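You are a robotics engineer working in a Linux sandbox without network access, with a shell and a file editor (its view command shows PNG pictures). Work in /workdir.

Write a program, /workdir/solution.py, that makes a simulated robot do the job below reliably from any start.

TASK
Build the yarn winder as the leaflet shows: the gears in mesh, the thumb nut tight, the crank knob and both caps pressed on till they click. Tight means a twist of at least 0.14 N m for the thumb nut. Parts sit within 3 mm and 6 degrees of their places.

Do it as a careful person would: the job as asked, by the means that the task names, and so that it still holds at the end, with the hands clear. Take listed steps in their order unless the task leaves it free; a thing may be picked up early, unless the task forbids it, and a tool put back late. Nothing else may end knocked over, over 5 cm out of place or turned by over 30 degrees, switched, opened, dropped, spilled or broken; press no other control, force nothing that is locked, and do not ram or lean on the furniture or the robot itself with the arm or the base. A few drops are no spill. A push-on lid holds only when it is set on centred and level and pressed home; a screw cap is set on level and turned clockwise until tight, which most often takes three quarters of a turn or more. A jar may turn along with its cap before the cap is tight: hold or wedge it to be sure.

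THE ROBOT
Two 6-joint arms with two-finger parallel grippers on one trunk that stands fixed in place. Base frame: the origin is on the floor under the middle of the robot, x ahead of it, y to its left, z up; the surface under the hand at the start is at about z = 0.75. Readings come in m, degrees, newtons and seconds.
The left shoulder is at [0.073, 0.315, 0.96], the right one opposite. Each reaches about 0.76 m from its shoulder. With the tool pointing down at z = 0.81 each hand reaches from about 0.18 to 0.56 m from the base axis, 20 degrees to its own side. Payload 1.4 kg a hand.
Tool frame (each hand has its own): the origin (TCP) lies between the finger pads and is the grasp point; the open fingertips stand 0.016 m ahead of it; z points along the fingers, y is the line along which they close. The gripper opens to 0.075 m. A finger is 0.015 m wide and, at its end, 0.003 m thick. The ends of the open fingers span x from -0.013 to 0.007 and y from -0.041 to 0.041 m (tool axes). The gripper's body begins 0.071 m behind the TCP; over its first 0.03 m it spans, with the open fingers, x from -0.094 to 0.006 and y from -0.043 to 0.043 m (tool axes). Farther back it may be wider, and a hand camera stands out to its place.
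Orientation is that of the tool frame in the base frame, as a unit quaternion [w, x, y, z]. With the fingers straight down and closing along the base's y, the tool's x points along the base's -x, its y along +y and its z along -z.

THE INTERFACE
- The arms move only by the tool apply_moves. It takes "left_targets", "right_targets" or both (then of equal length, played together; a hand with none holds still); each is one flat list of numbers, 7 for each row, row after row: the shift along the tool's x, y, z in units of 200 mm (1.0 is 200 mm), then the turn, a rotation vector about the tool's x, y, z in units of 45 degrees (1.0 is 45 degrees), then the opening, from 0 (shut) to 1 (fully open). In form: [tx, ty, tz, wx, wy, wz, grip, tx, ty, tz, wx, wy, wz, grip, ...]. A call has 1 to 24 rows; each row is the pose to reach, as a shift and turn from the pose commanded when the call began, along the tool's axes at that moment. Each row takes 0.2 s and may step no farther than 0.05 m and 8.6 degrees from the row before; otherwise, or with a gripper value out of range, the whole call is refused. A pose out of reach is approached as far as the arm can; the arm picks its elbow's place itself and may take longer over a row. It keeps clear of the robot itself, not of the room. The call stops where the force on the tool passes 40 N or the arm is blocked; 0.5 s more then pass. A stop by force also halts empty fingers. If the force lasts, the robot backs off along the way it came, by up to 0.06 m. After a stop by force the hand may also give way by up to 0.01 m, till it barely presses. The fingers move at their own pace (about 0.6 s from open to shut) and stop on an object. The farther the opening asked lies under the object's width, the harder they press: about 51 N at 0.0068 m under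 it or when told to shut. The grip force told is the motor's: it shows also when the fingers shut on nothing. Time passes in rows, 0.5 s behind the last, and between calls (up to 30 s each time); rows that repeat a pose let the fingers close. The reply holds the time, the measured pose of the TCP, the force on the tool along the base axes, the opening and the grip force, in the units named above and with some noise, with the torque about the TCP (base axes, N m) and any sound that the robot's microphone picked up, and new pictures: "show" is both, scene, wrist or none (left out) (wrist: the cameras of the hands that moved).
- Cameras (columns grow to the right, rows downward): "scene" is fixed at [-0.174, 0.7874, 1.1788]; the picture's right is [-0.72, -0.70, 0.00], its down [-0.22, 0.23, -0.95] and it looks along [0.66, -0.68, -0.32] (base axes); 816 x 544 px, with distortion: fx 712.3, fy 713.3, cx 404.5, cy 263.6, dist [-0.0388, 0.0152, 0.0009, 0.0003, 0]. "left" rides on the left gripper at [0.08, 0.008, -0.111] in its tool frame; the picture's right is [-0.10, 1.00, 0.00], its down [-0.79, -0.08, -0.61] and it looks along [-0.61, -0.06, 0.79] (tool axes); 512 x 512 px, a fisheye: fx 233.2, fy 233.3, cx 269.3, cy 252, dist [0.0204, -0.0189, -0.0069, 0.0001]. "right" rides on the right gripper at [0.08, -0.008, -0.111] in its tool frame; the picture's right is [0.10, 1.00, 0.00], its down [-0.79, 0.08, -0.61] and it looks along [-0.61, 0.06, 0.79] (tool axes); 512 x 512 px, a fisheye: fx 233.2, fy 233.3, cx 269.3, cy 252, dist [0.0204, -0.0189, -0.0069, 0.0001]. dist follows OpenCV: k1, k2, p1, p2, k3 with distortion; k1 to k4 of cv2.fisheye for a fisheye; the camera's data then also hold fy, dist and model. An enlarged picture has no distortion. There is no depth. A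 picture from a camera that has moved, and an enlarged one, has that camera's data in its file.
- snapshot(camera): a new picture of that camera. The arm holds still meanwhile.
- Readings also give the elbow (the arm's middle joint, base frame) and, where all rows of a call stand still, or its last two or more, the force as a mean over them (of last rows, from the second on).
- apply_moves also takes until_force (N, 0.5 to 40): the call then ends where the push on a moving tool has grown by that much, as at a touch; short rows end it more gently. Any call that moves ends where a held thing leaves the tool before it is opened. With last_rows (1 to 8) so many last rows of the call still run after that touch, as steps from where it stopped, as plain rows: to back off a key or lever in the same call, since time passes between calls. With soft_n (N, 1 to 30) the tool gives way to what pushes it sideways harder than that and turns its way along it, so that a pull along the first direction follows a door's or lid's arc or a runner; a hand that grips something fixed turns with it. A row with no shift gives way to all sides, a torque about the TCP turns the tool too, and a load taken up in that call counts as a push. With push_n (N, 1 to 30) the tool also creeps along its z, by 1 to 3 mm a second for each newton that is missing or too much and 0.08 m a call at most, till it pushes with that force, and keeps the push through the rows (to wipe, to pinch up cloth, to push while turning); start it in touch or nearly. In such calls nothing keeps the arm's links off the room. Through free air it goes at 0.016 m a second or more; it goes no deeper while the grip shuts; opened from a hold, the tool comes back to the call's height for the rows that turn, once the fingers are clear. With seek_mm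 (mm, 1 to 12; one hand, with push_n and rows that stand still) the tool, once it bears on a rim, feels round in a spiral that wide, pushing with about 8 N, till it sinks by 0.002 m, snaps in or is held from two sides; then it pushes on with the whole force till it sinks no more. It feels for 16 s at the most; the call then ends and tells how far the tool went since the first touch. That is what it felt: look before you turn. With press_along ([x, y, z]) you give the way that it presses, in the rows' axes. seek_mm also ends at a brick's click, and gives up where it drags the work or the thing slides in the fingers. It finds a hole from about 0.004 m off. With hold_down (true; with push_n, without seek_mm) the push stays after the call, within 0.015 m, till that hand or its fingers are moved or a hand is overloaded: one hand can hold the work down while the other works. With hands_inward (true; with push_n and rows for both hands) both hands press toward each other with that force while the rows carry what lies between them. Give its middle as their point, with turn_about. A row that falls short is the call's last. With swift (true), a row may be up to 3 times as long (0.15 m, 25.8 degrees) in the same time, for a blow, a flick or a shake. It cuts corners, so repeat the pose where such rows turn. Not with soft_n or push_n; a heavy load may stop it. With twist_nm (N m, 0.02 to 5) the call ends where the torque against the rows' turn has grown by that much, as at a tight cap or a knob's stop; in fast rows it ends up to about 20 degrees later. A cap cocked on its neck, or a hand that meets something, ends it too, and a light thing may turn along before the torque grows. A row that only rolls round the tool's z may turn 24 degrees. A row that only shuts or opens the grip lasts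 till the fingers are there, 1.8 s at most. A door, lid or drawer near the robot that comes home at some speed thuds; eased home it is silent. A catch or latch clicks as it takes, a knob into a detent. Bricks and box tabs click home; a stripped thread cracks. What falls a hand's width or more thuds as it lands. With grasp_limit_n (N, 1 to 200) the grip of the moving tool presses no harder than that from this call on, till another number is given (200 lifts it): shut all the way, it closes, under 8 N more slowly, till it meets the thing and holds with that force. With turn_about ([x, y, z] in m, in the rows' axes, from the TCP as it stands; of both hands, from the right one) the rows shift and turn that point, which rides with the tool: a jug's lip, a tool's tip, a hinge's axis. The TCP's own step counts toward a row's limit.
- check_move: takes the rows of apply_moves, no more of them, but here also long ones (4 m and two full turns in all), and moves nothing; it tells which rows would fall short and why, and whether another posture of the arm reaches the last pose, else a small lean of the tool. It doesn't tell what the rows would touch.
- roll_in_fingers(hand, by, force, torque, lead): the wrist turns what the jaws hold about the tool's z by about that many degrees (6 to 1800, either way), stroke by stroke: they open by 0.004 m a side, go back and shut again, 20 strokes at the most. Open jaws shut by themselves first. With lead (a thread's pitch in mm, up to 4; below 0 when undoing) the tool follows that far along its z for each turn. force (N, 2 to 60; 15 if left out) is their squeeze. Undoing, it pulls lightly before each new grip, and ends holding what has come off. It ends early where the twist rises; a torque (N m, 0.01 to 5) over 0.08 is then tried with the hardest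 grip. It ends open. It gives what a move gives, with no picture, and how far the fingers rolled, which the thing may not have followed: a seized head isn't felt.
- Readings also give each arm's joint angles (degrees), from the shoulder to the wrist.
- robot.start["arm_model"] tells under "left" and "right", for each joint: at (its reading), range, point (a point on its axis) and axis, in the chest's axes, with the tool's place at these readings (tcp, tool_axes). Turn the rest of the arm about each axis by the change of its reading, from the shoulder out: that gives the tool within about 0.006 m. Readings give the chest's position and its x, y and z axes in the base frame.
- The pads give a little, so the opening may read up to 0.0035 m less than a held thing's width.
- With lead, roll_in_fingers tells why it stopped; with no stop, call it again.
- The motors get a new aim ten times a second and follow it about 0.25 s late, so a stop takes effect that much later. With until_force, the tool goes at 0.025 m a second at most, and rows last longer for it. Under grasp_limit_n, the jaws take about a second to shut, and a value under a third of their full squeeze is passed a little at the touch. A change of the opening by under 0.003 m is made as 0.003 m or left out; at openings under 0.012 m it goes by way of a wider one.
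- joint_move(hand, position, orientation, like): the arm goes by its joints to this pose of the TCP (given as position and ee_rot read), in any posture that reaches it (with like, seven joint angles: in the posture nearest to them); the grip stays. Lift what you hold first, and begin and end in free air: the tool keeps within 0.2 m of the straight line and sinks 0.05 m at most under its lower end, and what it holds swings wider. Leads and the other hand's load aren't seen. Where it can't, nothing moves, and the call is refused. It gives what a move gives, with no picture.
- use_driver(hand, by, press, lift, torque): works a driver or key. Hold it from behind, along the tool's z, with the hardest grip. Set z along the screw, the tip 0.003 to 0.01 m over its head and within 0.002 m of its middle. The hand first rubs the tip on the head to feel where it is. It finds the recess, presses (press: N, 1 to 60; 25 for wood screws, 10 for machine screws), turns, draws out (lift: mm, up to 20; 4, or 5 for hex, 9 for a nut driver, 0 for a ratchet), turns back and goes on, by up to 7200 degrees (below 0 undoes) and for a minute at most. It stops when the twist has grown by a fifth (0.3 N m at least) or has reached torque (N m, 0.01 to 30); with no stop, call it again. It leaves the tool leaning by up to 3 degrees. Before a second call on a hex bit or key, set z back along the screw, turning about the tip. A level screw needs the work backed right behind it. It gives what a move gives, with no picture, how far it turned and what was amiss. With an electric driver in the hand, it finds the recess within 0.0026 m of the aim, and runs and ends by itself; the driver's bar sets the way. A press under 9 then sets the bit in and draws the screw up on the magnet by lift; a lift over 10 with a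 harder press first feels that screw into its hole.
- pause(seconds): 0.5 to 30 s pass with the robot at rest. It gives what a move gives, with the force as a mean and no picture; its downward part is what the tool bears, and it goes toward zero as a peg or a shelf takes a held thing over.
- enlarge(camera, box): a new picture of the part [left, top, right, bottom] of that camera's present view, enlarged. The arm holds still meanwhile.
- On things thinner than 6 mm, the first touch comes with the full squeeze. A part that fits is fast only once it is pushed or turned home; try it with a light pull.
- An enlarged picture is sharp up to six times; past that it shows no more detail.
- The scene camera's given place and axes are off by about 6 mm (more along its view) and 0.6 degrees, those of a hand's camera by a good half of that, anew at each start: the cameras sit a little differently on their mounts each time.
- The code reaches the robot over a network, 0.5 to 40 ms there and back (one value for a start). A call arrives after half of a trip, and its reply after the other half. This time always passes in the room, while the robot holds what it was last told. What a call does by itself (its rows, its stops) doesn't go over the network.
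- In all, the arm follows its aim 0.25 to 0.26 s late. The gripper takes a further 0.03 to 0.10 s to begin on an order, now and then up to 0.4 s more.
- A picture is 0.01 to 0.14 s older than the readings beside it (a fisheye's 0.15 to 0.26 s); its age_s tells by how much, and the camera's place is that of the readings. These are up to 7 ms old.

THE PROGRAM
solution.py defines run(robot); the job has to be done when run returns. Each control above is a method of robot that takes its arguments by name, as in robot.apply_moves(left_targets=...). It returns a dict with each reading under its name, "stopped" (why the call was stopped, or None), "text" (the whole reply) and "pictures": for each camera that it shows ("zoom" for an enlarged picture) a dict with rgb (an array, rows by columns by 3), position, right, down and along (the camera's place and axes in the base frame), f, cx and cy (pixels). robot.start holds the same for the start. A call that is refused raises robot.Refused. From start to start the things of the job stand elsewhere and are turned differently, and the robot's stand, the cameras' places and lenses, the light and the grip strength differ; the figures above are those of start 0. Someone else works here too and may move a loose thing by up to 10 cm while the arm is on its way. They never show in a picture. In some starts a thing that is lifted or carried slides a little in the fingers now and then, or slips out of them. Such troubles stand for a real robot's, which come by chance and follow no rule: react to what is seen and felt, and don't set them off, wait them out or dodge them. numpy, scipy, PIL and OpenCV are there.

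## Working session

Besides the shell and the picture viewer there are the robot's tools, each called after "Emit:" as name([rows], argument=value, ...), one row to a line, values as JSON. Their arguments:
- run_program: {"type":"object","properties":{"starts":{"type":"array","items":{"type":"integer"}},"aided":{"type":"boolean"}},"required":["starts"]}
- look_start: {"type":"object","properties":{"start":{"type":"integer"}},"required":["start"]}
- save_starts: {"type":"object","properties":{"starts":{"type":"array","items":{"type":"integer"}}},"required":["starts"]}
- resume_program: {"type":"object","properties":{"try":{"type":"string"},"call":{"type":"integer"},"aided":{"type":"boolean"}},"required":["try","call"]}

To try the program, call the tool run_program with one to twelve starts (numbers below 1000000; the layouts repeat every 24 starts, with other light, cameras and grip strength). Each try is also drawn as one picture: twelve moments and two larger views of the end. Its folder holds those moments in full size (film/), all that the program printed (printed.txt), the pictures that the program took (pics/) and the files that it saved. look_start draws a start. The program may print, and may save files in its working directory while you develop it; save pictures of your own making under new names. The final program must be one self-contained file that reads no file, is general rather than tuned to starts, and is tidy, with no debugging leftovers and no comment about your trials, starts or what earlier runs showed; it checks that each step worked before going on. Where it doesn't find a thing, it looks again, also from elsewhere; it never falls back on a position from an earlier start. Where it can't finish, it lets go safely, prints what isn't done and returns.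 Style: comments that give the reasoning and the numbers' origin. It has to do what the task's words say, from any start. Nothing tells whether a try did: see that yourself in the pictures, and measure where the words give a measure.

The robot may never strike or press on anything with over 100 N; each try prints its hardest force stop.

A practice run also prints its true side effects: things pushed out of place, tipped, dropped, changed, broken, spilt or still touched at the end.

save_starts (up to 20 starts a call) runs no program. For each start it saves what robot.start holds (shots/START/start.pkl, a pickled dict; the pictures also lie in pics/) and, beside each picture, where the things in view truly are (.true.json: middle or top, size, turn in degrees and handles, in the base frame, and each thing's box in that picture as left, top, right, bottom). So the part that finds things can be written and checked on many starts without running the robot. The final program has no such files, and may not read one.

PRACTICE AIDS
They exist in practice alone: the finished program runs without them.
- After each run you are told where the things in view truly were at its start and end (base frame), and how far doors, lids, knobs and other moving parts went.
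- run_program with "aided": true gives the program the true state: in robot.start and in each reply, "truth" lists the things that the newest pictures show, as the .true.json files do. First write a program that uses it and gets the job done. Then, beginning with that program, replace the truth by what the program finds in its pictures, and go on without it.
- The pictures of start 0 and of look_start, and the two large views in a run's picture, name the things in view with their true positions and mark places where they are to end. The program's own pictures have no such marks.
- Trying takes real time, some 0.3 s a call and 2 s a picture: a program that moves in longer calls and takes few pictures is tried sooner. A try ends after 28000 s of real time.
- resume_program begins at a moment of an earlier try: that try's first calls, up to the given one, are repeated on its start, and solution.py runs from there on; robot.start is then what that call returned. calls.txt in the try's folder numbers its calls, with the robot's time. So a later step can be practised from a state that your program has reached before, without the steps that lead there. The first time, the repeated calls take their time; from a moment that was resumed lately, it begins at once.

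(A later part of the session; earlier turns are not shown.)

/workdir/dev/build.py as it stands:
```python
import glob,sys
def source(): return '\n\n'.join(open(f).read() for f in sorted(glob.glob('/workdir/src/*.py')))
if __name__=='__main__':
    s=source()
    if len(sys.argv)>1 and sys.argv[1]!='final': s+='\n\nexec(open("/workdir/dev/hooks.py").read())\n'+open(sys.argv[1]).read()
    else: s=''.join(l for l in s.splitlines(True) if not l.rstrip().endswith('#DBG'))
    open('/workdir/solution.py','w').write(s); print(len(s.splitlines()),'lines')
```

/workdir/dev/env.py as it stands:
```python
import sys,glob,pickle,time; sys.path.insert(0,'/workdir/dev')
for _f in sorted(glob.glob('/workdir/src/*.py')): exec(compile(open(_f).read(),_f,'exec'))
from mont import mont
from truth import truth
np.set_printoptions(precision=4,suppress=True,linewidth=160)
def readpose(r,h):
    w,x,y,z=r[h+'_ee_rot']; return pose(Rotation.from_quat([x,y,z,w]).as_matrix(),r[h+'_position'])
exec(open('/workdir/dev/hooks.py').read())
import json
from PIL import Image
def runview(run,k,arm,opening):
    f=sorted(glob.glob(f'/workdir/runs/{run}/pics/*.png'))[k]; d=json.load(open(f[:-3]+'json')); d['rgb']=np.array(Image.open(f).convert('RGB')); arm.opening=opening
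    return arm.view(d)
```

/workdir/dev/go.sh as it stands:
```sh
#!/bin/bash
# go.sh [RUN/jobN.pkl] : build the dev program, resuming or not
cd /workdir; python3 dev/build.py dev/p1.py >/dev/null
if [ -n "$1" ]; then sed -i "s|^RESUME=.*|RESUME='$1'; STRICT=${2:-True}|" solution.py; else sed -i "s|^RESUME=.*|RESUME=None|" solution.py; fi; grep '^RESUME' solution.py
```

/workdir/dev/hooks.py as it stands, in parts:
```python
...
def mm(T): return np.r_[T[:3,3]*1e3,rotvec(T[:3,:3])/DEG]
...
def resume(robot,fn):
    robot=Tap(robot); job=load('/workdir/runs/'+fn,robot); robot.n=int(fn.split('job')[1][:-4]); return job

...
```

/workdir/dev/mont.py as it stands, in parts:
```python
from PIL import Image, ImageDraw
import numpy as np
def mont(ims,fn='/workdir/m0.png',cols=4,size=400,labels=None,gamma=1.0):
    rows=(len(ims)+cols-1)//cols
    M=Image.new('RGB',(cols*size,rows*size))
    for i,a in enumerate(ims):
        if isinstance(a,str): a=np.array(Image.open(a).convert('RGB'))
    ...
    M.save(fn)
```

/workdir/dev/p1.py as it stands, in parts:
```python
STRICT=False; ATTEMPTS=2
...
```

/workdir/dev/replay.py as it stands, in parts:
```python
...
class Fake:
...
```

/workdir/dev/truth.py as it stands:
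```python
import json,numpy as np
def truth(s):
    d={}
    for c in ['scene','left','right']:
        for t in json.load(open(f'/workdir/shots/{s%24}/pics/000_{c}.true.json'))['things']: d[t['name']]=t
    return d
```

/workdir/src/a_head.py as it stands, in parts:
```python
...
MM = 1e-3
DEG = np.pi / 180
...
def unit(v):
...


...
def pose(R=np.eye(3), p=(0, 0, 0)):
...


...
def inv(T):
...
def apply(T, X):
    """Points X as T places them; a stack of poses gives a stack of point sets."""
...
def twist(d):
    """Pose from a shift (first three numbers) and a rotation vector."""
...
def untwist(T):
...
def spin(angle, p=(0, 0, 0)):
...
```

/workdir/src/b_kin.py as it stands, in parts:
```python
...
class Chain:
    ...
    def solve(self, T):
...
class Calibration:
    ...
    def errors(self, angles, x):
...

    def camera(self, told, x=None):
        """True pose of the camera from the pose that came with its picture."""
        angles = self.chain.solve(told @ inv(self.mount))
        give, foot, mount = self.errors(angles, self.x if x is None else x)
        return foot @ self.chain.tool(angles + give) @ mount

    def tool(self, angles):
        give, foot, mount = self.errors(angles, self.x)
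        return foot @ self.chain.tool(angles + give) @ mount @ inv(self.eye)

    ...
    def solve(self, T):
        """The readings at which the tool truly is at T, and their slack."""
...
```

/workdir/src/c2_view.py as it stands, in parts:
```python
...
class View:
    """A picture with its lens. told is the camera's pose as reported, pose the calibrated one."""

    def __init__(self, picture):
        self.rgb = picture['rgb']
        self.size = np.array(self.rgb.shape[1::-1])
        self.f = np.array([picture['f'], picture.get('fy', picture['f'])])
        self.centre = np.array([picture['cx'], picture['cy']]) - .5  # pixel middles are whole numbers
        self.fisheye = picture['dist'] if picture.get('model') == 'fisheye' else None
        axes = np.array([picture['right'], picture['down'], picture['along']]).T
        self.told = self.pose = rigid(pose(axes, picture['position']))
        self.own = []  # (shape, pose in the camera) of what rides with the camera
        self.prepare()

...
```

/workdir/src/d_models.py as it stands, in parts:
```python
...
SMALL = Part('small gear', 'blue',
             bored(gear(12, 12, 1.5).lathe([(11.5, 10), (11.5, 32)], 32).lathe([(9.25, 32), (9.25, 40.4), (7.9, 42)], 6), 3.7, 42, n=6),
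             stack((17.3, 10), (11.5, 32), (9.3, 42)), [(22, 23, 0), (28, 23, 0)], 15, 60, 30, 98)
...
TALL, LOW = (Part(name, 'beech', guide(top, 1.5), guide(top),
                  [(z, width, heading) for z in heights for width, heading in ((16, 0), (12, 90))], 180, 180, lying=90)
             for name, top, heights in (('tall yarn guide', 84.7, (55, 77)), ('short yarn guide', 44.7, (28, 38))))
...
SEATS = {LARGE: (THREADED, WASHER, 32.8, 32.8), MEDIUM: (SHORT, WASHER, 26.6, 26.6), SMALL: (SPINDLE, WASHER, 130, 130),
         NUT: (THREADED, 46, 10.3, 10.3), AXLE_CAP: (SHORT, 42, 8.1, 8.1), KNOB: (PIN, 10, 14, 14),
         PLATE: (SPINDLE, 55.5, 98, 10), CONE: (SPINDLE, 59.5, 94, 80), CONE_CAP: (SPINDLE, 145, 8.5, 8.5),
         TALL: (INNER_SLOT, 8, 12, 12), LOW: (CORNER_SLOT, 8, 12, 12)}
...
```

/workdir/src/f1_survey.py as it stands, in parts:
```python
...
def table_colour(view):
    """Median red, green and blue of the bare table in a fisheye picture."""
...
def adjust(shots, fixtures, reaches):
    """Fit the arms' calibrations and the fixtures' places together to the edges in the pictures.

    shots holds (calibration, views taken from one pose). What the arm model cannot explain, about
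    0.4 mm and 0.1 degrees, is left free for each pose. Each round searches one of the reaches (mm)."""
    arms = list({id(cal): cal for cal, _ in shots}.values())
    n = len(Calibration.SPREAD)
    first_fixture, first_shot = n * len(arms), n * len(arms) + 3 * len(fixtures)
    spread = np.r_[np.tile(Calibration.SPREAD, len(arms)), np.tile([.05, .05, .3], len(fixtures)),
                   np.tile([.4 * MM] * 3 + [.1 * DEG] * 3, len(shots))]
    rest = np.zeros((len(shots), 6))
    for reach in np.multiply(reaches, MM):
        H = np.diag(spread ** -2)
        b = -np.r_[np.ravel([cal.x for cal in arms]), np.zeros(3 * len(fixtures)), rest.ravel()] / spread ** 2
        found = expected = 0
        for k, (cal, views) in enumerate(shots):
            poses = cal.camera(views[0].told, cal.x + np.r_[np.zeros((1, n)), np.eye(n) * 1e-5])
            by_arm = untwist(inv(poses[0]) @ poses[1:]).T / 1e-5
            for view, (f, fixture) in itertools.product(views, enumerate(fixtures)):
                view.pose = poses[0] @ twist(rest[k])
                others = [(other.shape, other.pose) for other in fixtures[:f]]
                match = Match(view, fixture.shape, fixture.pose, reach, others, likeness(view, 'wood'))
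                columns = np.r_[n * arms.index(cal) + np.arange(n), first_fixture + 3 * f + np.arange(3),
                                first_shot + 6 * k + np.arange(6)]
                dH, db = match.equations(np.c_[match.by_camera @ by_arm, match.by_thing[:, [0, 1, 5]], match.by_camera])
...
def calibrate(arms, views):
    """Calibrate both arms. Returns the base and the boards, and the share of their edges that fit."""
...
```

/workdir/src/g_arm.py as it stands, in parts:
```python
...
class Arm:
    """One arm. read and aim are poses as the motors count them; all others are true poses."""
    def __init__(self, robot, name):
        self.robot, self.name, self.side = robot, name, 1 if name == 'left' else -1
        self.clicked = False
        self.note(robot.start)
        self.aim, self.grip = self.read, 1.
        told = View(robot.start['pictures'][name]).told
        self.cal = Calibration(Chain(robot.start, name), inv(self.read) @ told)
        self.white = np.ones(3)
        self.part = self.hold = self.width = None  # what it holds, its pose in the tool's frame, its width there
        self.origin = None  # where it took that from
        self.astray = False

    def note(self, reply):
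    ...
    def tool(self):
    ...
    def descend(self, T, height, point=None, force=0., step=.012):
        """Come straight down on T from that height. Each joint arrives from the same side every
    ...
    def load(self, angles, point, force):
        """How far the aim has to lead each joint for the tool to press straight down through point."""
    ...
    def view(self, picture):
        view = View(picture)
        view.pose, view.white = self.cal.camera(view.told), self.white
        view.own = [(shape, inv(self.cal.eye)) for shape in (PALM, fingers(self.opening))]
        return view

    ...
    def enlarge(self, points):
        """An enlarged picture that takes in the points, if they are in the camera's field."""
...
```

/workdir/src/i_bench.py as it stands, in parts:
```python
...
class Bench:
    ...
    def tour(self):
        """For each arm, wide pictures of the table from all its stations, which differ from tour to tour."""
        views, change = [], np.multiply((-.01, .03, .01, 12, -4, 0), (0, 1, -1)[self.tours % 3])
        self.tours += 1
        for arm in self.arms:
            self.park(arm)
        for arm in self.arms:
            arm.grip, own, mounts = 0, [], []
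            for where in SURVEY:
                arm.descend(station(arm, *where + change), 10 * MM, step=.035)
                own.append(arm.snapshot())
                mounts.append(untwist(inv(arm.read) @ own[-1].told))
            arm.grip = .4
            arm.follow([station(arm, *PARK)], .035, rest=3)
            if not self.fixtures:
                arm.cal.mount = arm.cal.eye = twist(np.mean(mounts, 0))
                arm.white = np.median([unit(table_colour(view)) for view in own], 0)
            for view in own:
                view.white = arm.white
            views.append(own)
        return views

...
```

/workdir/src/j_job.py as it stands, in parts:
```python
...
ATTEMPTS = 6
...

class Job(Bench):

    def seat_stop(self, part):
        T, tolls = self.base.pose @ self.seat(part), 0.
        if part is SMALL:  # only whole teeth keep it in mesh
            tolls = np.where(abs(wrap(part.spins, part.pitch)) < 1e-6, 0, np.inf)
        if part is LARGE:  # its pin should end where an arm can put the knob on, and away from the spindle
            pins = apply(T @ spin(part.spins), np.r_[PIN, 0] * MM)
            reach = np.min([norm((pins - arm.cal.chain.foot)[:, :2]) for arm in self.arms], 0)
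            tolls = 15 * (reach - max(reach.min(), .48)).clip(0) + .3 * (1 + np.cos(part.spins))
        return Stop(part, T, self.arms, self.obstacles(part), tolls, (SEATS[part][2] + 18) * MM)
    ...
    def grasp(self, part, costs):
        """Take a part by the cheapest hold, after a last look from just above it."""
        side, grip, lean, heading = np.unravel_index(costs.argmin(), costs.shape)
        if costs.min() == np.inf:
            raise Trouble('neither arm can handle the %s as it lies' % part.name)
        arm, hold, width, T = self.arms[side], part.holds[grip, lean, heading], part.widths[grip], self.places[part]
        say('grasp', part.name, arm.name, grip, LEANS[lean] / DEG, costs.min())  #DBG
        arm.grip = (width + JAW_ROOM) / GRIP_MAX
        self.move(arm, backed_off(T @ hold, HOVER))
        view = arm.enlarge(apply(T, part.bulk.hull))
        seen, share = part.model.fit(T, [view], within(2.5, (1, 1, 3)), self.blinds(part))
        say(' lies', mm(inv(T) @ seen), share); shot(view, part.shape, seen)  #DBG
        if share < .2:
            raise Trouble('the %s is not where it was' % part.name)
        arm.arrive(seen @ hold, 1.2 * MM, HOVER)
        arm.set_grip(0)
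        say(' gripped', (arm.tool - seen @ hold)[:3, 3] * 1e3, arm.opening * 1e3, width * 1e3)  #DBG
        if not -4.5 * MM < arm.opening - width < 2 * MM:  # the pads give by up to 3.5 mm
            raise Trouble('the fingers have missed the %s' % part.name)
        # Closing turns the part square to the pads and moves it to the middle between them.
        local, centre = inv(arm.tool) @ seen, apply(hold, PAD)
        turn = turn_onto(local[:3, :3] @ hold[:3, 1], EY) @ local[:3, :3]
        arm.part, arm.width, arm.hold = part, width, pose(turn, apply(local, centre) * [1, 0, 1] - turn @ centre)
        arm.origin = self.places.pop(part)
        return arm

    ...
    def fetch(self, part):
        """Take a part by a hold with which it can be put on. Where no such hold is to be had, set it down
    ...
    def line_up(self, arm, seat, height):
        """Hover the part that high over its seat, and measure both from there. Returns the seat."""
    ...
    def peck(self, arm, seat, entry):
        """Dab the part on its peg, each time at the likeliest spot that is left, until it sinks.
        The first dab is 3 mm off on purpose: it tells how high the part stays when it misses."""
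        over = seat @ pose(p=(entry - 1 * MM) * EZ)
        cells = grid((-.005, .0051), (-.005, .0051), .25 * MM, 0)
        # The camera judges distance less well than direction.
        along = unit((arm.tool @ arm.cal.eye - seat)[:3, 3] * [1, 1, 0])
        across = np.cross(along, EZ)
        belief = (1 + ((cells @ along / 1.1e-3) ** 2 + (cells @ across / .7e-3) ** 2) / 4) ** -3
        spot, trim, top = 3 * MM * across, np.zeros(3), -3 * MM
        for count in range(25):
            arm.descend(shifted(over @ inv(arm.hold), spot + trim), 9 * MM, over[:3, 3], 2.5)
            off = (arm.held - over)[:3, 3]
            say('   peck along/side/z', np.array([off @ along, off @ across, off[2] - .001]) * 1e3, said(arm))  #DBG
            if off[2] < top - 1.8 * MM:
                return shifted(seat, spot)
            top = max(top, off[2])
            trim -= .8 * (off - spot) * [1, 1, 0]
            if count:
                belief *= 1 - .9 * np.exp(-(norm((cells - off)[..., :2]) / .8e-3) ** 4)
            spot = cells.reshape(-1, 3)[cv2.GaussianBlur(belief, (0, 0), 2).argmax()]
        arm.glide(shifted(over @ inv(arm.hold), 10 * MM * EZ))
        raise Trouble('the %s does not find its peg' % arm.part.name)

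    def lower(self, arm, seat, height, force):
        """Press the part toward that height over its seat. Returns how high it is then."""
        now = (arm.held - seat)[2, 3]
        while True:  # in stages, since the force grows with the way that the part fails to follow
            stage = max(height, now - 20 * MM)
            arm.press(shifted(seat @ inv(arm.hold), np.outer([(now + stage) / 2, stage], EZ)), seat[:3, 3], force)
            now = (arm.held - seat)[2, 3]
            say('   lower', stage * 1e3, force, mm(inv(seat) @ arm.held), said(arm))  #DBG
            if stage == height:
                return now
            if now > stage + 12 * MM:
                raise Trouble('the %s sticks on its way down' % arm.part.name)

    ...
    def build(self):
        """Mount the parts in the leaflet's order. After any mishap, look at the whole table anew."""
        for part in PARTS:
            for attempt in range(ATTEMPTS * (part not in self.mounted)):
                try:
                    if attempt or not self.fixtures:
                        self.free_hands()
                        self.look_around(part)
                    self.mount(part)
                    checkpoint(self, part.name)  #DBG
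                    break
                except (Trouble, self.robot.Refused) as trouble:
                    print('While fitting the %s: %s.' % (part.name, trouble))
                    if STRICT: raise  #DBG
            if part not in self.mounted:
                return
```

```bash
cd /workdir && cat > dev/p2.py <<'E'
STRICT=True
def run(robot):
    job=resume(robot,'028_start1/job362.pkl'); robot=job.robot; part=SMALL
    old=Arm.enlarge
    def enl(self,points):
        r=self.robot.enlarge(camera=self.name,box=[170,170,370,370]); told=View(r['pictures']['zoom']).told; k=self.name+'_position'
        print('  read',self.read[:3,3]*1e3,'now',np.array(r.get(k,[0,0,0]))*1e3,'told',(told@inv(self.cal.mount))[:3,3]*1e3,mm(inv(self.read)@told@inv(self.cal.mount)),self.opening)
        return old(self,points)
    Arm.enlarge=enl
    arm,seat=job.fetch(part); seat=job.line_up(arm,seat,.138)
    r=robot.enlarge(camera=arm.name,box=[170,170,370,370]); print(list(r), r['text'][:600])
    for k in range(3): arm.note(robot.pause(seconds=1)); enl(arm,apply(arm.held,part.bulk.hull))
    T=arm.tool
    for a in (10,20,30): arm.descend(T@spin(-a*DEG),9*MM); enl(arm,apply(arm.held,part.bulk.hull))
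E
python3 dev/build.py dev/p2.py
```

```text
1923 lines
```

Emit:
resume_program(try="028_start1", call=362)

```text
start 1: the program ran to its end; ended at 819 s after 45 calls; force stops 0; side effects: winder small is still touched; picture: runs/031_start1/film.png
truly, at the start (base frame, m): yarn winder base middle [0.471, 0.003, 0.827], turned -98.0 degrees; large gear middle [0.548, 0.327, 0.77], turned -38.0 degrees; medium gear middle [0.347, 0.173, 0.763], turned -112.0 degrees; small gear middle [0.522, 0.209, 0.779], turned -90.0 degrees; yarn plate middle [0.473, -0.356, 0.766], turned -20.0 degrees; winding cone middle [0.565, -0.236, 0.8], turned -58.0 degrees; tall yarn guide middle [0.567, -0.323, 0.814], turned -98.0 degrees; short yarn guide middle [0.559, -0.382, 0.794], turned -98.0 degrees; thumb nut middle [0.442, 0.256, 0.765], turned 14.0 degrees; axle cap middle [0.357, 0.335, 0.764], turned 44.0 degrees; crank knob middle [0.356, 0.242, 0.768], turned 8.0 degrees; cone cap middle [0.385, -0.237, 0.764], turned -103.0 degrees; gear board middle [0.455, 0.295, 0.754], turned -90.0 degrees; cone board middle [0.475, -0.3, 0.762], turned -98.0 degrees
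truly, at the end (base frame, m): yarn winder base middle [0.471, 0.003, 0.827], turned -98.0 degrees; large gear middle [0.483, 0.091, 0.787], turned 67.0 degrees; medium gear middle [0.474, 0.021, 0.784], turned -26.0 degrees; small gear middle [0.465, -0.017, 0.933], turned 65.0 degrees; yarn plate middle [0.473, -0.356, 0.766], turned -20.0 degrees; winding cone middle [0.565, -0.236, 0.8], turned -58.0 degrees; tall yarn guide middle [0.567, -0.323, 0.814], turned -98.0 degrees; short yarn guide middle [0.559, -0.382, 0.794], turned -98.0 degrees; thumb nut middle [0.442, 0.256, 0.765], turned 14.0 degrees; axle cap middle [0.357, 0.335, 0.764], turned 44.0 degrees; crank knob middle [0.356, 0.24, 0.767], turned -56.0 degrees; cone cap middle [0.385, -0.237, 0.764], turned -103.0 degrees; yarn winder leaflet middle [0.735, -0.005, 0.883], turned -90.0 degrees; cone board middle [0.475, -0.3, 0.762], turned -98.0 degrees; gear board middle [0.455, 0.295, 0.754], turned -90.0 degrees
grasp small gear left 1 -20.0 0.98
  read [526.3 215.7 837.7] now [0. 0. 0.] told [527.09 216.79 837.44] [-1.28 -0.47 -0.12  0.05 -0.07 -0.03] 0.031
 lies [-0.33  0.27 -0.46  0.28  0.07  0.53] 0.81
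 gripped [-0.34 -0.27  0.46] 21.4 23.0
  read [524.8 215.6 833.5] now [0. 0. 0.] told [525.67 216.67 833.52] [-1.19 -0.59 -0.38  0.04 -0.05 -0.1 ] 0.0214
 held [ 1.14 -0.03  1.21 -0.07 -0.87 -0.05] 0.72
  read [455.8 -30.1 959. ] now [0. 0. 0.] told [455.6  -27.88 958.83] [ 0.65 -2.13  0.25  0.04 -0.01  0.  ] 0.0214
 held [ 0.    0.03 -0.1   0.08 -0.59  0.03] 0.69
  read [455.8 -30.1 959. ] now [0. 0. 0.] told [455.6  -27.88 958.83] [ 0.65 -2.13  0.25  0.04 -0.01  0.  ] 0.0214
  read [455.8 -30.1 959. ] now [0. 0. 0.] told [455.6  -27.88 958.83] [ 0.65 -2.13  0.25  0.04 -0.01  0.  ] 0.0214
 base [ 0.66 -1.54  1.45] [-0.02  0.02  0.24] 0.73
 mate [-0.04  0.01 -0.03  0.01 -0.03 -0.17] 0.82
  read [455.6 -31.6 962.5] now [0. 0. 0.] told [455.23 -29.51 962.21] [ 0.43 -2.08  0.29  0.05 -0.03  0.1 ] 0.0214
 held [-0.06  0.    0.2  -0.03  0.37  0.03] 0.7
  read [455.6 -31.6 962.5] now [0. 0. 0.] told [455.23 -29.51 962.21] [ 0.43 -2.08  0.29  0.05 -0.03  0.09] 0.0214
  read [455.6 -31.6 962.5] now [0. 0. 0.] told [455.23 -29.51 962.21] [ 0.43 -2.08  0.29  0.05 -0.03  0.09] 0.0214
 base [ 0.07 -0.24 -0.19] [ 0.   -0.    0.17] 0.68
 mate [-0.03  0.1   0.    0.02 -0.01 -0.12] 0.8
['stopped', 'text', '2.19 times; it has an f, cx and cy of its own', 'pictures'] 2.19 times; it has an f, cx and cy of its own
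  read [455.6 -31.5 962.5] now [0. 0. 0.] told [455.23 -29.41 962.21] [ 0.43 -2.08  0.29  0.05 -0.03  0.09] 0.0214
  read [455.6 -31.5 962.5] now [0. 0. 0.] told [455.22 -29.41 962.21] [ 0.42 -2.08  0.29  0.05 -0.04  0.09] 0.0214
  read [455.6 -31.4 962.6] now [0. 0. 0.] told [455.22 -29.31 962.31] [ 0.42 -2.08  0.29  0.05 -0.04  0.09] 0.0214
  read [454.5 -31.9 961.1] now [0. 0. 0.] told [453.8  -29.84 960.88] [ 0.54 -2.12  0.09  0.16 -0.03 -0.02] 0.0214
  read [453.6 -32.2 962.1] now [0. 0. 0.] told [453.12 -30.3  961.89] [ 0.94 -1.73  0.16  0.05  0.04  0.05] 0.0214
  read [453.2 -31.7 959.6] now [0. 0. 0.] told [452.47 -30.06 959.45] [ 0.89 -1.57 -0.01  0.05 -0.08  0.02] 0.0214
```

```bash
cd /workdir && cat dev/cal.py | cut -c1-200 | head -24; cat dev/replay.py | cut -c1-220
```

```text
exec(open('/workdir/dev/env.py').read())

def load(n):
    s,log,fing=pickle.load(open(sorted(glob.glob(f'runs/00[67]_start{n}/log.pkl'))[-1],'rb'))
    cals={};shots={}
    for h in('left','right'):
        L=[l for l in log if l['hand']==h]; V=[View(l['pic']) for l in L]
        d=np.mean([untwist(inv(readpose(l['r'],h))@v.told) for l,v in zip(L,V)],0)
        cals[h]=Calibration(Chain(s,h),twist(d))
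        for l,v in zip(L,V):
            v.own=[(sh,inv(cals[h].eye)@T) for sh,T in hand_shapes(l['r'][h+'_opening'])]; v.white=table_colour(v)
        shots[h]=[(cals[h],[v]) for v in V]
    return s,cals,shots,fing
def calibrate(n):
    s,cals,shots,fing=load(n); d=truth(n); F={}; t0=time.time()
    for h,side in(('left',1),('right',-1)):
        V=[v[0] for c,v in shots[h]]
        B,sb=find_slab(V,'beech',(.29,.11),.02,np.arange(0,180,3)*DEG); Bo,so=find_slab(V,'board',(.2,.25),.008,np.arange(0,180,3)*DEG,side)
        F[h]=[Fixture(BASE,B,'wood'),Fixture(BOARD,Bo,'wood')]
        q=adjust(shots[h],F[h],np.array([25,18,12,8,5,3])*MM)
        sc=[sum((lambda m:(np.minimum(m.contrast,.15)*(BASE.tag[m.index]>0)*(abs(m.offset)<1.5)).sum())(Match(v,BASE,F[h][0].pose@spin(a),2*MM)) for v in V) for a in (0,np.pi)]
        F[h][0].pose=F[h][0].pose@spin(np.pi*np.argmax(sc))
        print(n,h[0],'slab',round(sb,2),round(so,2),'q',round(q,2),np.round(sc),end=' | ')
    D=F['left'][0].pose@inv(F['right'][0].pose); c=cals['right']; foot=pose(p=c.chain.foot)
exec(open('/workdir/dev/env.py').read())
class Fake:
    def __init__(s,n): s.start=pickle.load(open(f'/workdir/shots/{n}/start.pkl','rb')); s.start.setdefault('text',''); s.truth=truth(n); s.n=0; s.time=0
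def pic(f):
    d=json.load(open(f[:-3]+'json')); d['rgb']=np.array(Image.open(f).convert('RGB')); return d
def wides(run,n):
    job=Job(Fake(n)); W=[[],[]]
    for k,a in enumerate(job.arms):
        a.opening=0.
        W[k]=[a.view(pic(f)) for f in sorted(glob.glob(f'/workdir/runs/{run}_start{n}/pics/*_{a.name}.png'))[1:]]
        a.white=np.median([unit(table_colour(v)) for v in W[k][:9]],0)
        for v in W[k]: v.white=a.white
    return job,W
def zooms(run,job):
    out=[]
    for f in sorted(glob.glob(f'/workdir/runs/{run}/pics/*zoom.png')):
        d=pic(f); k=int(os.path.basename(f)[:3]); nb=glob.glob(f'/workdir/runs/{run}/pics/{k+1:03}_*.png')
        a=job.arms['right' in nb[0]] if nb and 'zoom' not in nb[0] else job.arms[d['position'][1]<0]
        out.append((k,a.view(d)))
    return out
```

```bash
cd /workdir && python3 - <<'E'
import re
def sub(fn,a,b,n=1):
    s=open(fn).read(); assert s.count(a)>=1,(fn,a); open(fn,'w').write(s.replace(a,b) if n==0 else s.replace(a,b,n))
sub('src/b_kin.py','''    def camera(self, told, x=None):
        """True pose of the camera from the pose that came with its picture."""
        angles = self.chain.solve(told @ inv(self.mount))
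''','''    def camera(self, angles, x=None):
''')
sub('src/b_kin.py','''        give, foot, mount = self.errors(angles, self.x)
        return foot @ self.chain.tool(angles + give) @ mount @ inv(self.eye)''','''        return self.camera(angles) @ inv(self.eye)''')
sub('src/c2_view.py','''"""A picture with its lens. told is the camera's pose as reported, pose the calibrated one."""''','''"""A picture with its lens and the camera's pose."""''')
sub('src/c2_view.py','self.told = self.pose = rigid','self.pose = rigid')
sub('src/f1_survey.py','cal.camera(views[0].told,','cal.camera(views[0].angles,')
sub('src/f1_survey.py','cal.camera(view.told)','cal.camera(view.angles)')
sub('src/g_arm.py',"View(robot.start['pictures'][name]).told","View(robot.start['pictures'][name]).pose")
sub('src/g_arm.py','''        view = View(picture)
        view.pose, view.white = self.cal.camera(view.told), self.white
''','''        """The camera's pose is taken from the arm's last reading. The one told with the picture
        strays from that by up to 2 mm, and the arm's moves go by the readings."""
        view = View(picture)
        view.angles, view.pose, view.white = self.angles, self.cal.camera(self.angles), self.white
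''')
sub('src/i_bench.py','arm.grip, own, mounts = 0, [], []','arm.grip, own = 0, []')
sub('src/i_bench.py','''                mounts.append(untwist(inv(arm.read) @ own[-1].told))
''','')
sub('src/i_bench.py','''                arm.cal.mount = arm.cal.eye = twist(np.mean(mounts, 0))
''','')
E
cat > dev/t.py <<'E'
exec(open('/workdir/dev/replay.py').read())
say=lambda *a:None
for n in map(int,sys.argv[1:]):
  start,log,fing=pickle.load(open(sorted(glob.glob(f'runs/00[67]_start{n}/log.pkl'))[-1],'rb'))
  out=[]
  for mode in ('told','read'):
    job=Job(Fake(n)); W=[]
    for a in job.arms:
        V=[]
        for e in log:
            if e['hand']!=a.name: continue
            a.opening=e['r'][a.name+'_opening']; a.read=readpose(e['r'],a.name) if mode=='read' else View(e['pic']).pose@inv(a.cal.mount); V.append(a.view(e['pic']))
        a.white=np.median([unit(table_colour(v)) for v in V],0)
        for v in V: v.white=a.white
        W.append(V)
    F,q=calibrate(job.arms,W)
    r=np.array([mm(inv(a.cal.camera(v.angles))@v.pose) for a,V in zip(job.arms,W) for v in V])
    out.append(f'{mode} q {q:.3f} rest {np.sqrt((r[:,:3]**2).mean()):.2f} mm {np.sqrt((r[:,3:]**2).mean()):.3f} deg')
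  print(n,*out,flush=True)
E
export OMP_NUM_THREADS=1; (python3 dev/t.py 0 1 2 3 4 > o1.txt &  python3 dev/t.py 5 6 7 8 9 > o2.txt; wait); cat o1.txt o2.txt
```

```text
0 told q 0.856 rest 0.07 mm 0.031 deg read q 0.869 rest 0.07 mm 0.032 deg
1 told q 0.901 rest 0.11 mm 0.051 deg read q 0.868 rest 0.11 mm 0.048 deg
2 told q 0.872 rest 0.10 mm 0.038 deg read q 0.876 rest 0.09 mm 0.036 deg
3 told q 0.915 rest 0.10 mm 0.043 deg read q 0.912 rest 0.09 mm 0.040 deg
4 told q 0.934 rest 0.08 mm 0.034 deg read q 0.934 rest 0.07 mm 0.034 deg
5 told q 0.869 rest 0.09 mm 0.033 deg read q 0.850 rest 0.09 mm 0.032 deg
6 told q 0.829 rest 0.09 mm 0.042 deg read q 0.814 rest 0.10 mm 0.049 deg
7 told q 0.851 rest 0.08 mm 0.036 deg read q 0.820 rest 0.10 mm 0.041 deg
8 told q 0.916 rest 0.09 mm 0.032 deg read q 0.912 rest 0.08 mm 0.033 deg
9 told q 0.890 rest 0.08 mm 0.034 deg read q 0.886 rest 0.09 mm 0.039 deg
```

```bash
cd /workdir && sed -i 's/np.tile(\[.4 \* MM\] \* 3 + \[.1 \* DEG\] \* 3, len(shots))/np.tile([.8 * MM] * 3 + [.12 * DEG] * 3, len(shots))/; s/    0.4 mm and 0.1 degrees, is left free/    0.8 mm and 0.1 degrees, is left free/' src/f1_survey.py; export OMP_NUM_THREADS=1; (python3 dev/t.py 0 1 2 > o1.txt &  python3 dev/t.py 5 6 7 > o2.txt; wait); cat o1.txt o2.txt
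```

```text
0 told q 0.858 rest 0.18 mm 0.033 deg read q 0.859 rest 0.17 mm 0.033 deg
1 told q 0.901 rest 0.27 mm 0.048 deg read q 0.893 rest 0.27 mm 0.047 deg
2 told q 0.884 rest 0.25 mm 0.041 deg read q 0.881 rest 0.24 mm 0.040 deg
5 told q 0.873 rest 0.22 mm 0.034 deg read q 0.867 rest 0.22 mm 0.034 deg
6 told q 0.826 rest 0.22 mm 0.042 deg read q 0.815 rest 0.23 mm 0.046 deg
7 told q 0.845 rest 0.20 mm 0.038 deg read q 0.820 rest 0.23 mm 0.040 deg
```

```bash
cd /workdir && cat > dev/ed.py <<'E'
def sub(fn,a,b):
    fn='/workdir/src/'+[f for f in __import__('os').listdir('/workdir/src') if f.startswith(fn)][0]
    s=open(fn).read(); assert s.count(a)==1,(fn,s.count(a),a); open(fn,'w').write(s.replace(a,b))
E
python3 - <<'E'
exec(open('dev/ed.py').read())
sub('j','if off[2] < top - 1.8 * MM:','if off[2] < top - 1.4 * MM:')
sub('j','''        while True:  # in stages, since the force grows with the way that the part fails to follow
            stage = max(height, now - 20 * MM)
''','''        while True:  # in stages, since the force grows with the way that the part fails to follow
            stage = max(height, now - (8 if now > (SEATS[arm.part][3] - 7) * MM else 20) * MM)
''')
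sub('j','''            if now > stage + 12 * MM:''','''            if now > stage + 5 * MM:''')
sub('j','''        side, grip, lean, heading = np.unravel_index(costs.argmin(), costs.shape)
''','''        if self.attempt:  # vary the hold after one has failed
            costs = costs + self.random.normal(0, .4, costs.shape[:3] + (1,))
        side, grip, lean, heading = np.unravel_index(costs.argmin(), costs.shape)
''')
sub('j','''class Job(Bench):
''','''class Job(Bench):
    attempt, random = 0, np.random.default_rng(0)
''')
sub('j','''            for attempt in range(ATTEMPTS * (part not in self.mounted)):
                try:
                    if attempt or not self.fixtures:''','''            for self.attempt in range(ATTEMPTS * (part not in self.mounted)):
                try:
                    if self.attempt or not self.fixtures:''')
E
dev/go.sh 029_start1/job709.pkl
```

```text
RESUME='029_start1/job709.pkl'; STRICT=True
```

Emit:
resume_program(try="029_start1", call=709)

```text
start 1: the program ran to its end; ended at 1698 s after 167 calls; force stops 0; side effects: none; picture: runs/032_start1/film.png
truly, at the start (base frame, m): yarn winder base middle [0.471, 0.003, 0.827], turned -98.0 degrees; large gear middle [0.548, 0.327, 0.77], turned -38.0 degrees; medium gear middle [0.347, 0.173, 0.763], turned -112.0 degrees; small gear middle [0.522, 0.209, 0.779], turned -90.0 degrees; yarn plate middle [0.473, -0.356, 0.766], turned -20.0 degrees; winding cone middle [0.565, -0.236, 0.8], turned -58.0 degrees; tall yarn guide middle [0.567, -0.323, 0.814], turned -98.0 degrees; short yarn guide middle [0.559, -0.382, 0.794], turned -98.0 degrees; thumb nut middle [0.442, 0.256, 0.765], turned 14.0 degrees; axle cap middle [0.357, 0.335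, 0.764], turned 44.0 degrees; crank knob middle [0.356, 0.242, 0.768], turned 8.0 degrees; cone cap middle [0.385, -0.237, 0.764], turned -103.0 degrees; gear board middle [0.455, 0.295, 0.754], turned -90.0 degrees; cone board middle [0.475, -0.3, 0.762], turned -98.0 degrees
truly, at the end (base frame, m): yarn winder base middle [0.471, 0.004, 0.827], turned -98.0 degrees; large gear middle [0.482, 0.091, 0.787], turned 69.0 degrees; medium gear middle [0.473, 0.021, 0.784], turned -27.0 degrees; small gear middle [0.468, -0.019, 0.796], turned 37.0 degrees; yarn plate middle [0.468, -0.019, 0.815], turned -24.0 degrees; winding cone middle [0.468, -0.02, 0.853], turned -30.0 degrees; tall yarn guide middle [0.567, -0.323, 0.814], turned -98.0 degrees; short yarn guide middle [0.479, -0.126, 0.79], turned -98.0 degrees; thumb nut middle [0.482, 0.091, 0.805], turned 22.0 degrees; axle cap middle [0.473, 0.021, 0.8], turned 149.0 degrees; crank knob middle [0.494, 0.121, 0.807], turned 73.0 degrees; cone cap middle [0.468, -0.019, 0.903], turned -114.0 degrees; cone board middle [0.474, -0.3, 0.762], turned -98.0 degrees; gear board middle [0.455, 0.295, 0.754], turned -90.0 degrees; yarn winder leaflet middle [0.735, -0.005, 0.883], turned -90.0 degrees
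While fitting the short yarn guide: the short yarn guide is not in its place.
Traceback (most recent call last):
  File "solution.py", line 1918, in run
    job.build(); job.free_hands()
    ~~~~~~~~~^^
  File "solution.py", line 1899, in build
    self.mount(part)
    ~~~~~~~~~~^^^^^^
  File "solution.py", line 1868, in mount
    raise Trouble('the %s is not in its place' % part.name)
<run_path>.Trouble: the short yarn guide is not in its place
END 9 876 1698 536
```

```bash
cd /workdir && cut -c1-130 runs/032_start1/log.txt | head -120
```

```text
grasp crank knob left 0 -50.0 2.27
 lies [-0.55  0.27  0.43 -0.18  0.05 -0.02] 0.68
 gripped [-0.28 -0.06 -0.4 ] 18.5 20.0
 held [-0.17  0.05  0.06  0.08  3.91  0.1 ] 0.64
 held [ 0.19 -0.09 -0.55  0.26 -4.86  0.27] 0.67
 base [-0.78 -1.27  0.55] [-0.01 -0.02  0.09] 0.73
 mate [-0.08  0.06 -0.15  0.03 -0.01  0.14] 0.75
 held [-0.21  0.01 -0.69  0.04  1.04  0.05] 0.75
 base [-0.22  0.41 -0.16] [ 0.01 -0.01  0.03] 0.75
 mate [-0.01  0.05 -0.12  0.02  0.   -0.  ] 0.78
   peck along/side/z [  0.91  -0.51 -12.65] 
   lower 0.0 3 [-0.02 -2.75 -1.78 -0.61  0.96 -0.57] 
   lower 0.0 7 [-0.41 -2.98 -4.23 -0.6   1.04 -0.4 ] 
   lower 0.0 11 [-0.98 -3.38 -5.66 -0.73  1.2  -0.55] 
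   lower 0.0 15 [-1.94 -3.51 -8.41 -0.68  1.49 -0.53] heard: snap
   lower 0.0 0 [ 0.93 -2.99 -1.83 -0.29 -0.11 -0.23] 
 base [ 1.24 -0.11 -0.06] [-0.03 -0.03 -0.11] 0.58
 base [-1.39 -1.2   0.41] [ 0.04 -0.   -0.04] 0.55
 inspected crank knob [  -0.18    0.25    0.16    0.09   -0.28 -165.99] [np.float64(0.65), np.float64(0.66), np.float64(0.3)]
[checkpoint 743 crank knob 1449 s]
grasp yarn plate right 1 50.0 2.59
 lies [-0.4  -0.54  1.94 -0.21  0.05  0.94] 0.89
 gripped [ 0.1  -0.43 -0.89] 23.0 24.0
 held [-0.97 -0.12  0.3  -0.19 -0.17 -0.11] 0.82
 held [-0.18  0.04  0.38 -0.07  0.01  0.01] 0.84
 base [0.41 0.38 0.08] [ 0.07 -0.03  0.14] 0.78
 mate [ 0.04 -0.01 -0.02 -0.   -0.   -0.12] 0.65
 held [-0.48 -0.04 -0.27  0.08  1.16 -0.14] 0.54
 base [0.04 0.42 0.92] [ 0.01 -0.05 -0.06] 0.69
 mate [-0.01  0.03 -0.14 -0.02 -0.03 -0.21] 0.86
   peck along/side/z [ 1.73  0.66 -7.41] 
   lower 0.0 3 [-1.08 -2.46 -0.25 -0.2   0.08 -0.41] 
   lower 0.0 0 [-0.1  -2.31  1.18 -0.27 -0.17 -0.56] 
 base [ 0.36 -0.6  -0.81] [ 0.02 -0.05  0.11] 0.68
 base [-0.11 -0.81  0.18] [-0.05  0.05  0.02] 0.66
 inspected yarn plate [   0.37   -0.38   -0.14    0.21   -0.31 -120.55] [np.float64(0.81), np.float64(0.78), np.float64(0.48)]
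[checkpoint 774 yarn plate 1504 s]
grasp winding cone right 0 20.0 0.43
 lies [-0.62 -0.06 -0.5   0.11 -0.1   0.02] 0.94
 gripped [ 1.26  0.45 -0.08] 36.0 37.5
 held [-0.92 -0.08 -0.47 -0.21 -0.16  0.07] 0.91
 held [-0.02  0.02  0.01 -0.02  0.    0.01] 0.92
 base [-0.08  1.63  0.84] [-0.03  0.02 -0.25] 0.63
 held [-0.01  0.02  0.03  0.01  0.05 -0.  ] 0.92
 base [ 0.27  0.22 -0.75] [-0.02  0.01  0.02] 0.59
   peck along/side/z [ 1.37  1.24 -5.58] 
   lower 66.42 3 [-1.17 -3.44 58.53 -0.6   0.46 -0.22] 
   lower 38.54 3 [-0.93 -3.36 31.16 -0.61  0.08 -0.19] 
   lower 11.16 3 [-0.72 -3.48 11.99 -0.5   0.04 -0.17] 
   lower 0.0 3 [-0.72 -3.14 -0.89 -0.44  0.15 -0.3 ] 
   lower 0.0 0 [-0.85 -3.15 -0.19 -0.44  0.15 -0.3 ] 
 base [ 0.06 -1.17 -0.71] [-0.03 -0.    0.23] 0.61
 base [ 0.23 -0.82  1.08] [ 0.03 -0.07  0.31] 0.63
 inspected winding cone [  0.43  -0.1    0.67   0.03   0.04 134.51] [np.float64(0.57), np.float64(0.77), np.float64(0.36)]
[checkpoint 807 winding cone 1557 s]
grasp cone cap right 1 20.0 2.21
 lies [-0.32  0.22  1.01 -0.46  0.2   0.05] 0.9
 gripped [-0.34  0.42 -1.01] 26.6 28.0
 held [ 0.04 -0.01 -0.49  0.13  0.41 -0.04] 0.9
 held [ 0.21 -0.05 -0.27  0.01  0.12 -0.  ] 0.9
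 base [-0.14  0.9  -0.45] [ 0.09  0.03 -0.04] 0.66
   peck along/side/z [ 0.5   2.62 -0.91] 
   peck along/side/z [ 0.94  0.13 -7.12] 
   lower 0.0 3 [ 0.35 -1.41  0.58 -0.22 -0.14 -0.05] 
   lower 0.0 7 [-0.21 -1.06 -0.32 -0.14 -0.09  0.07] 
   lower 0.0 11 [-0.42 -1.73 -1.31 -0.21 -0.14 -0.05] 
   lower 0.0 15 [-0.66 -1.97 -2.21 -0.24  0.11 -0.02] 
   lower 0.0 19 [-1.17 -2.52 -4.01 -0.53  0.35 -0.05] heard: snap
   lower 0.0 0 [-0.27 -0.2   0.06  0.1  -0.21 -0.04] 
 base [-0.04 -0.06  0.05] [ 0.01 -0.02 -0.3 ] 0.62
 base [-0.25 -0.06  0.1 ] [ 0.02  0.   -0.05] 0.67
 inspected cone cap [-0.1   0.36  0.03 -0.02  0.21 90.09] [np.float64(0.82), np.float64(0.81), np.float64(0.18)]
[checkpoint 838 cone cap 1610 s]
grasp short yarn guide right 3 20.0 0.51
 lies [-0.05  1.26  1.57 -0.07  0.31 -0.16] 0.74
 gripped [ 0.31 -0.1  -1.66] 11.2 12.0
 held [-1.28  0.18 -0.68  0.37 -1.49  0.11] 0.74
 held [-0.01  0.03 -0.1  -0.07 -0.15  0.18] 0.69
 base [ 0.14 -0.03  0.58] [ 0.02 -0.03 -0.16] 0.75
   peck along/side/z [ 0.4   2.51 -2.45] 
   peck along/side/z [ 0.51  0.21 -2.59] 
   peck along/side/z [-0.78  0.29 -2.63] 
   peck along/side/z [ 0.09  0.13 -2.32] 
   peck along/side/z [ 0.62 -1.19 -2.6 ] 
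   peck along/side/z [-0.9  -1.98 -2.12] 
   peck along/side/z [-1.24  0.21 -2.48] 
   peck along/side/z [ 1.5   0.56 -2.59] 
   peck along/side/z [-0.14 -1.14 -2.38] 
   peck along/side/z [ 0.37 -0.89 -2.66] 
   peck along/side/z [ 2.95 -0.22 -2.76] 
   peck along/side/z [-1.96 -1.91 -2.6 ] 
   peck along/side/z [ 2.38 -0.19 -2.43] 
   peck along/side/z [-3.64  0.16 -5.52] 
   lower 0.0 3 [-0.24  2.21 -3.14  0.52  0.1  -0.18] 
   lower 0.0 0 [-0.69  2.55 -2.56  0.52  0.12 -0.29] 
 base [-0.14  0.53 -0.98] [-0.01  0.    0.05] 0.72
 base [-1.01  0.98  0.86] [ 0.03 -0.    0.12] 0.69
 inspected short yarn guide [ 0.11 -0.16 -2.78  0.14 -0.08 -0.35] [np.float64(0.75), np.float64(0.67), np.float64(0.03)]
While fitting the short yarn guide: the short yarn guide is not in its place.
Traceback (most recent call last):
  File "solution.py", line 1918, in run
    job.build(); job.free_hands()
    ~~~~~~~~~^^
  File "solution.py", line 1899, in build
    self.mount(part)
    ~~~~~~~~~~^^^^^^
  File "solution.py", line 1868, in mount
    raise Trouble('the %s is not in its place' % part.name)
<run_path>.Trouble: the short yarn guide is not in its place

[checkpoint 876 crash 1698 s]
```

View /workdir/m0.png

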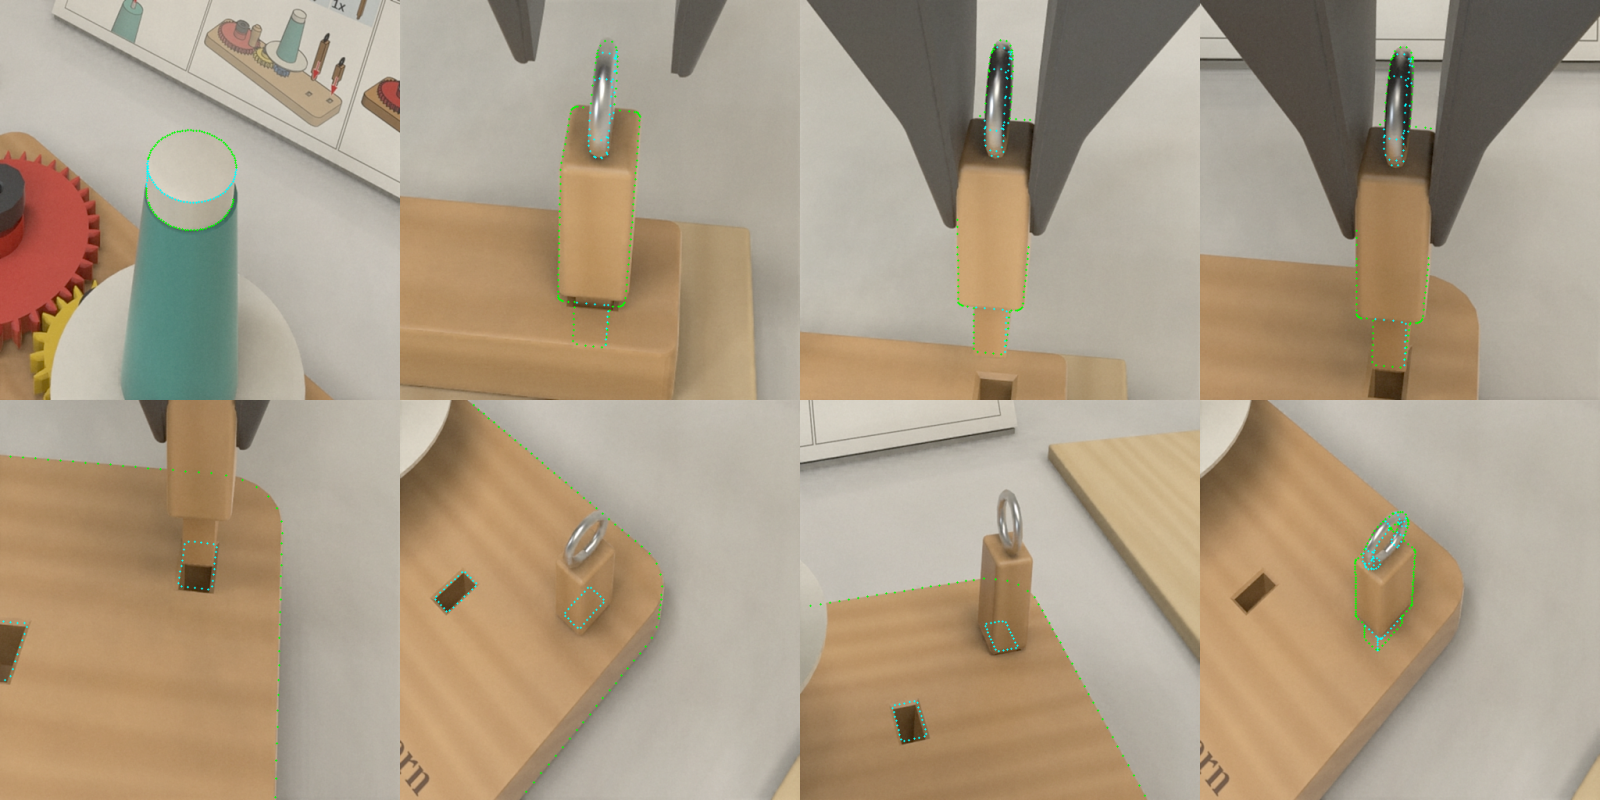

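```bash
cd /workdir && python3 - <<'E'
exec(open('/workdir/dev/env.py').read())
d=truth(1)
for k in ('short yarn guide','tall yarn guide','yarn winder base','crank knob','yarn plate','winding cone','cone cap'): print(k,{a:b for a,b in d[k].items() if a not in('name','box')})
print(LOW.shape.high,TALL.shape.high)
E
```

```text
short yarn guide {'centre': [0.559, -0.382, 0.794], 'size': [0.012, 0.019, 0.064], 'yaw': -98.0, 'tilt': 0, 'foot_top_z': [0.762, 0.826]}
tall yarn guide {'centre': [0.567, -0.323, 0.814], 'size': [0.012, 0.019, 0.104], 'yaw': -98.0, 'tilt': 0, 'foot_top_z': [0.762, 0.866]}
yarn winder base {'centre': [0.471, 0.003, 0.827], 'size': [0.29, 0.11, 0.154], 'yaw': -98.0, 'tilt': 0, 'foot_top_z': [0.75, 0.904]}
crank knob {'centre': [0.356, 0.242, 0.768], 'size': [0.02, 0.02, 0.043], 'yaw': 8.0, 'tilt': 86, 'foot_top_z': [0.756, 0.779]}
yarn plate {'centre': [0.473, -0.356, 0.766], 'size': [0.09, 0.09, 0.016], 'yaw': -20.0, 'tilt': 0, 'foot_top_z': [0.758, 0.774]}
winding cone {'centre': [0.565, -0.236, 0.8], 'size': [0.042, 0.042, 0.085], 'yaw': -58.0, 'tilt': 0, 'foot_top_z': [0.758, 0.843]}
cone cap {'centre': [0.385, -0.237, 0.764], 'size': [0.028, 0.028, 0.013], 'yaw': -103.0, 'tilt': 0, 'foot_top_z': [0.758, 0.771]}
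[0.01 0.01 0.06] [0.01 0.01 0.1 ]
```

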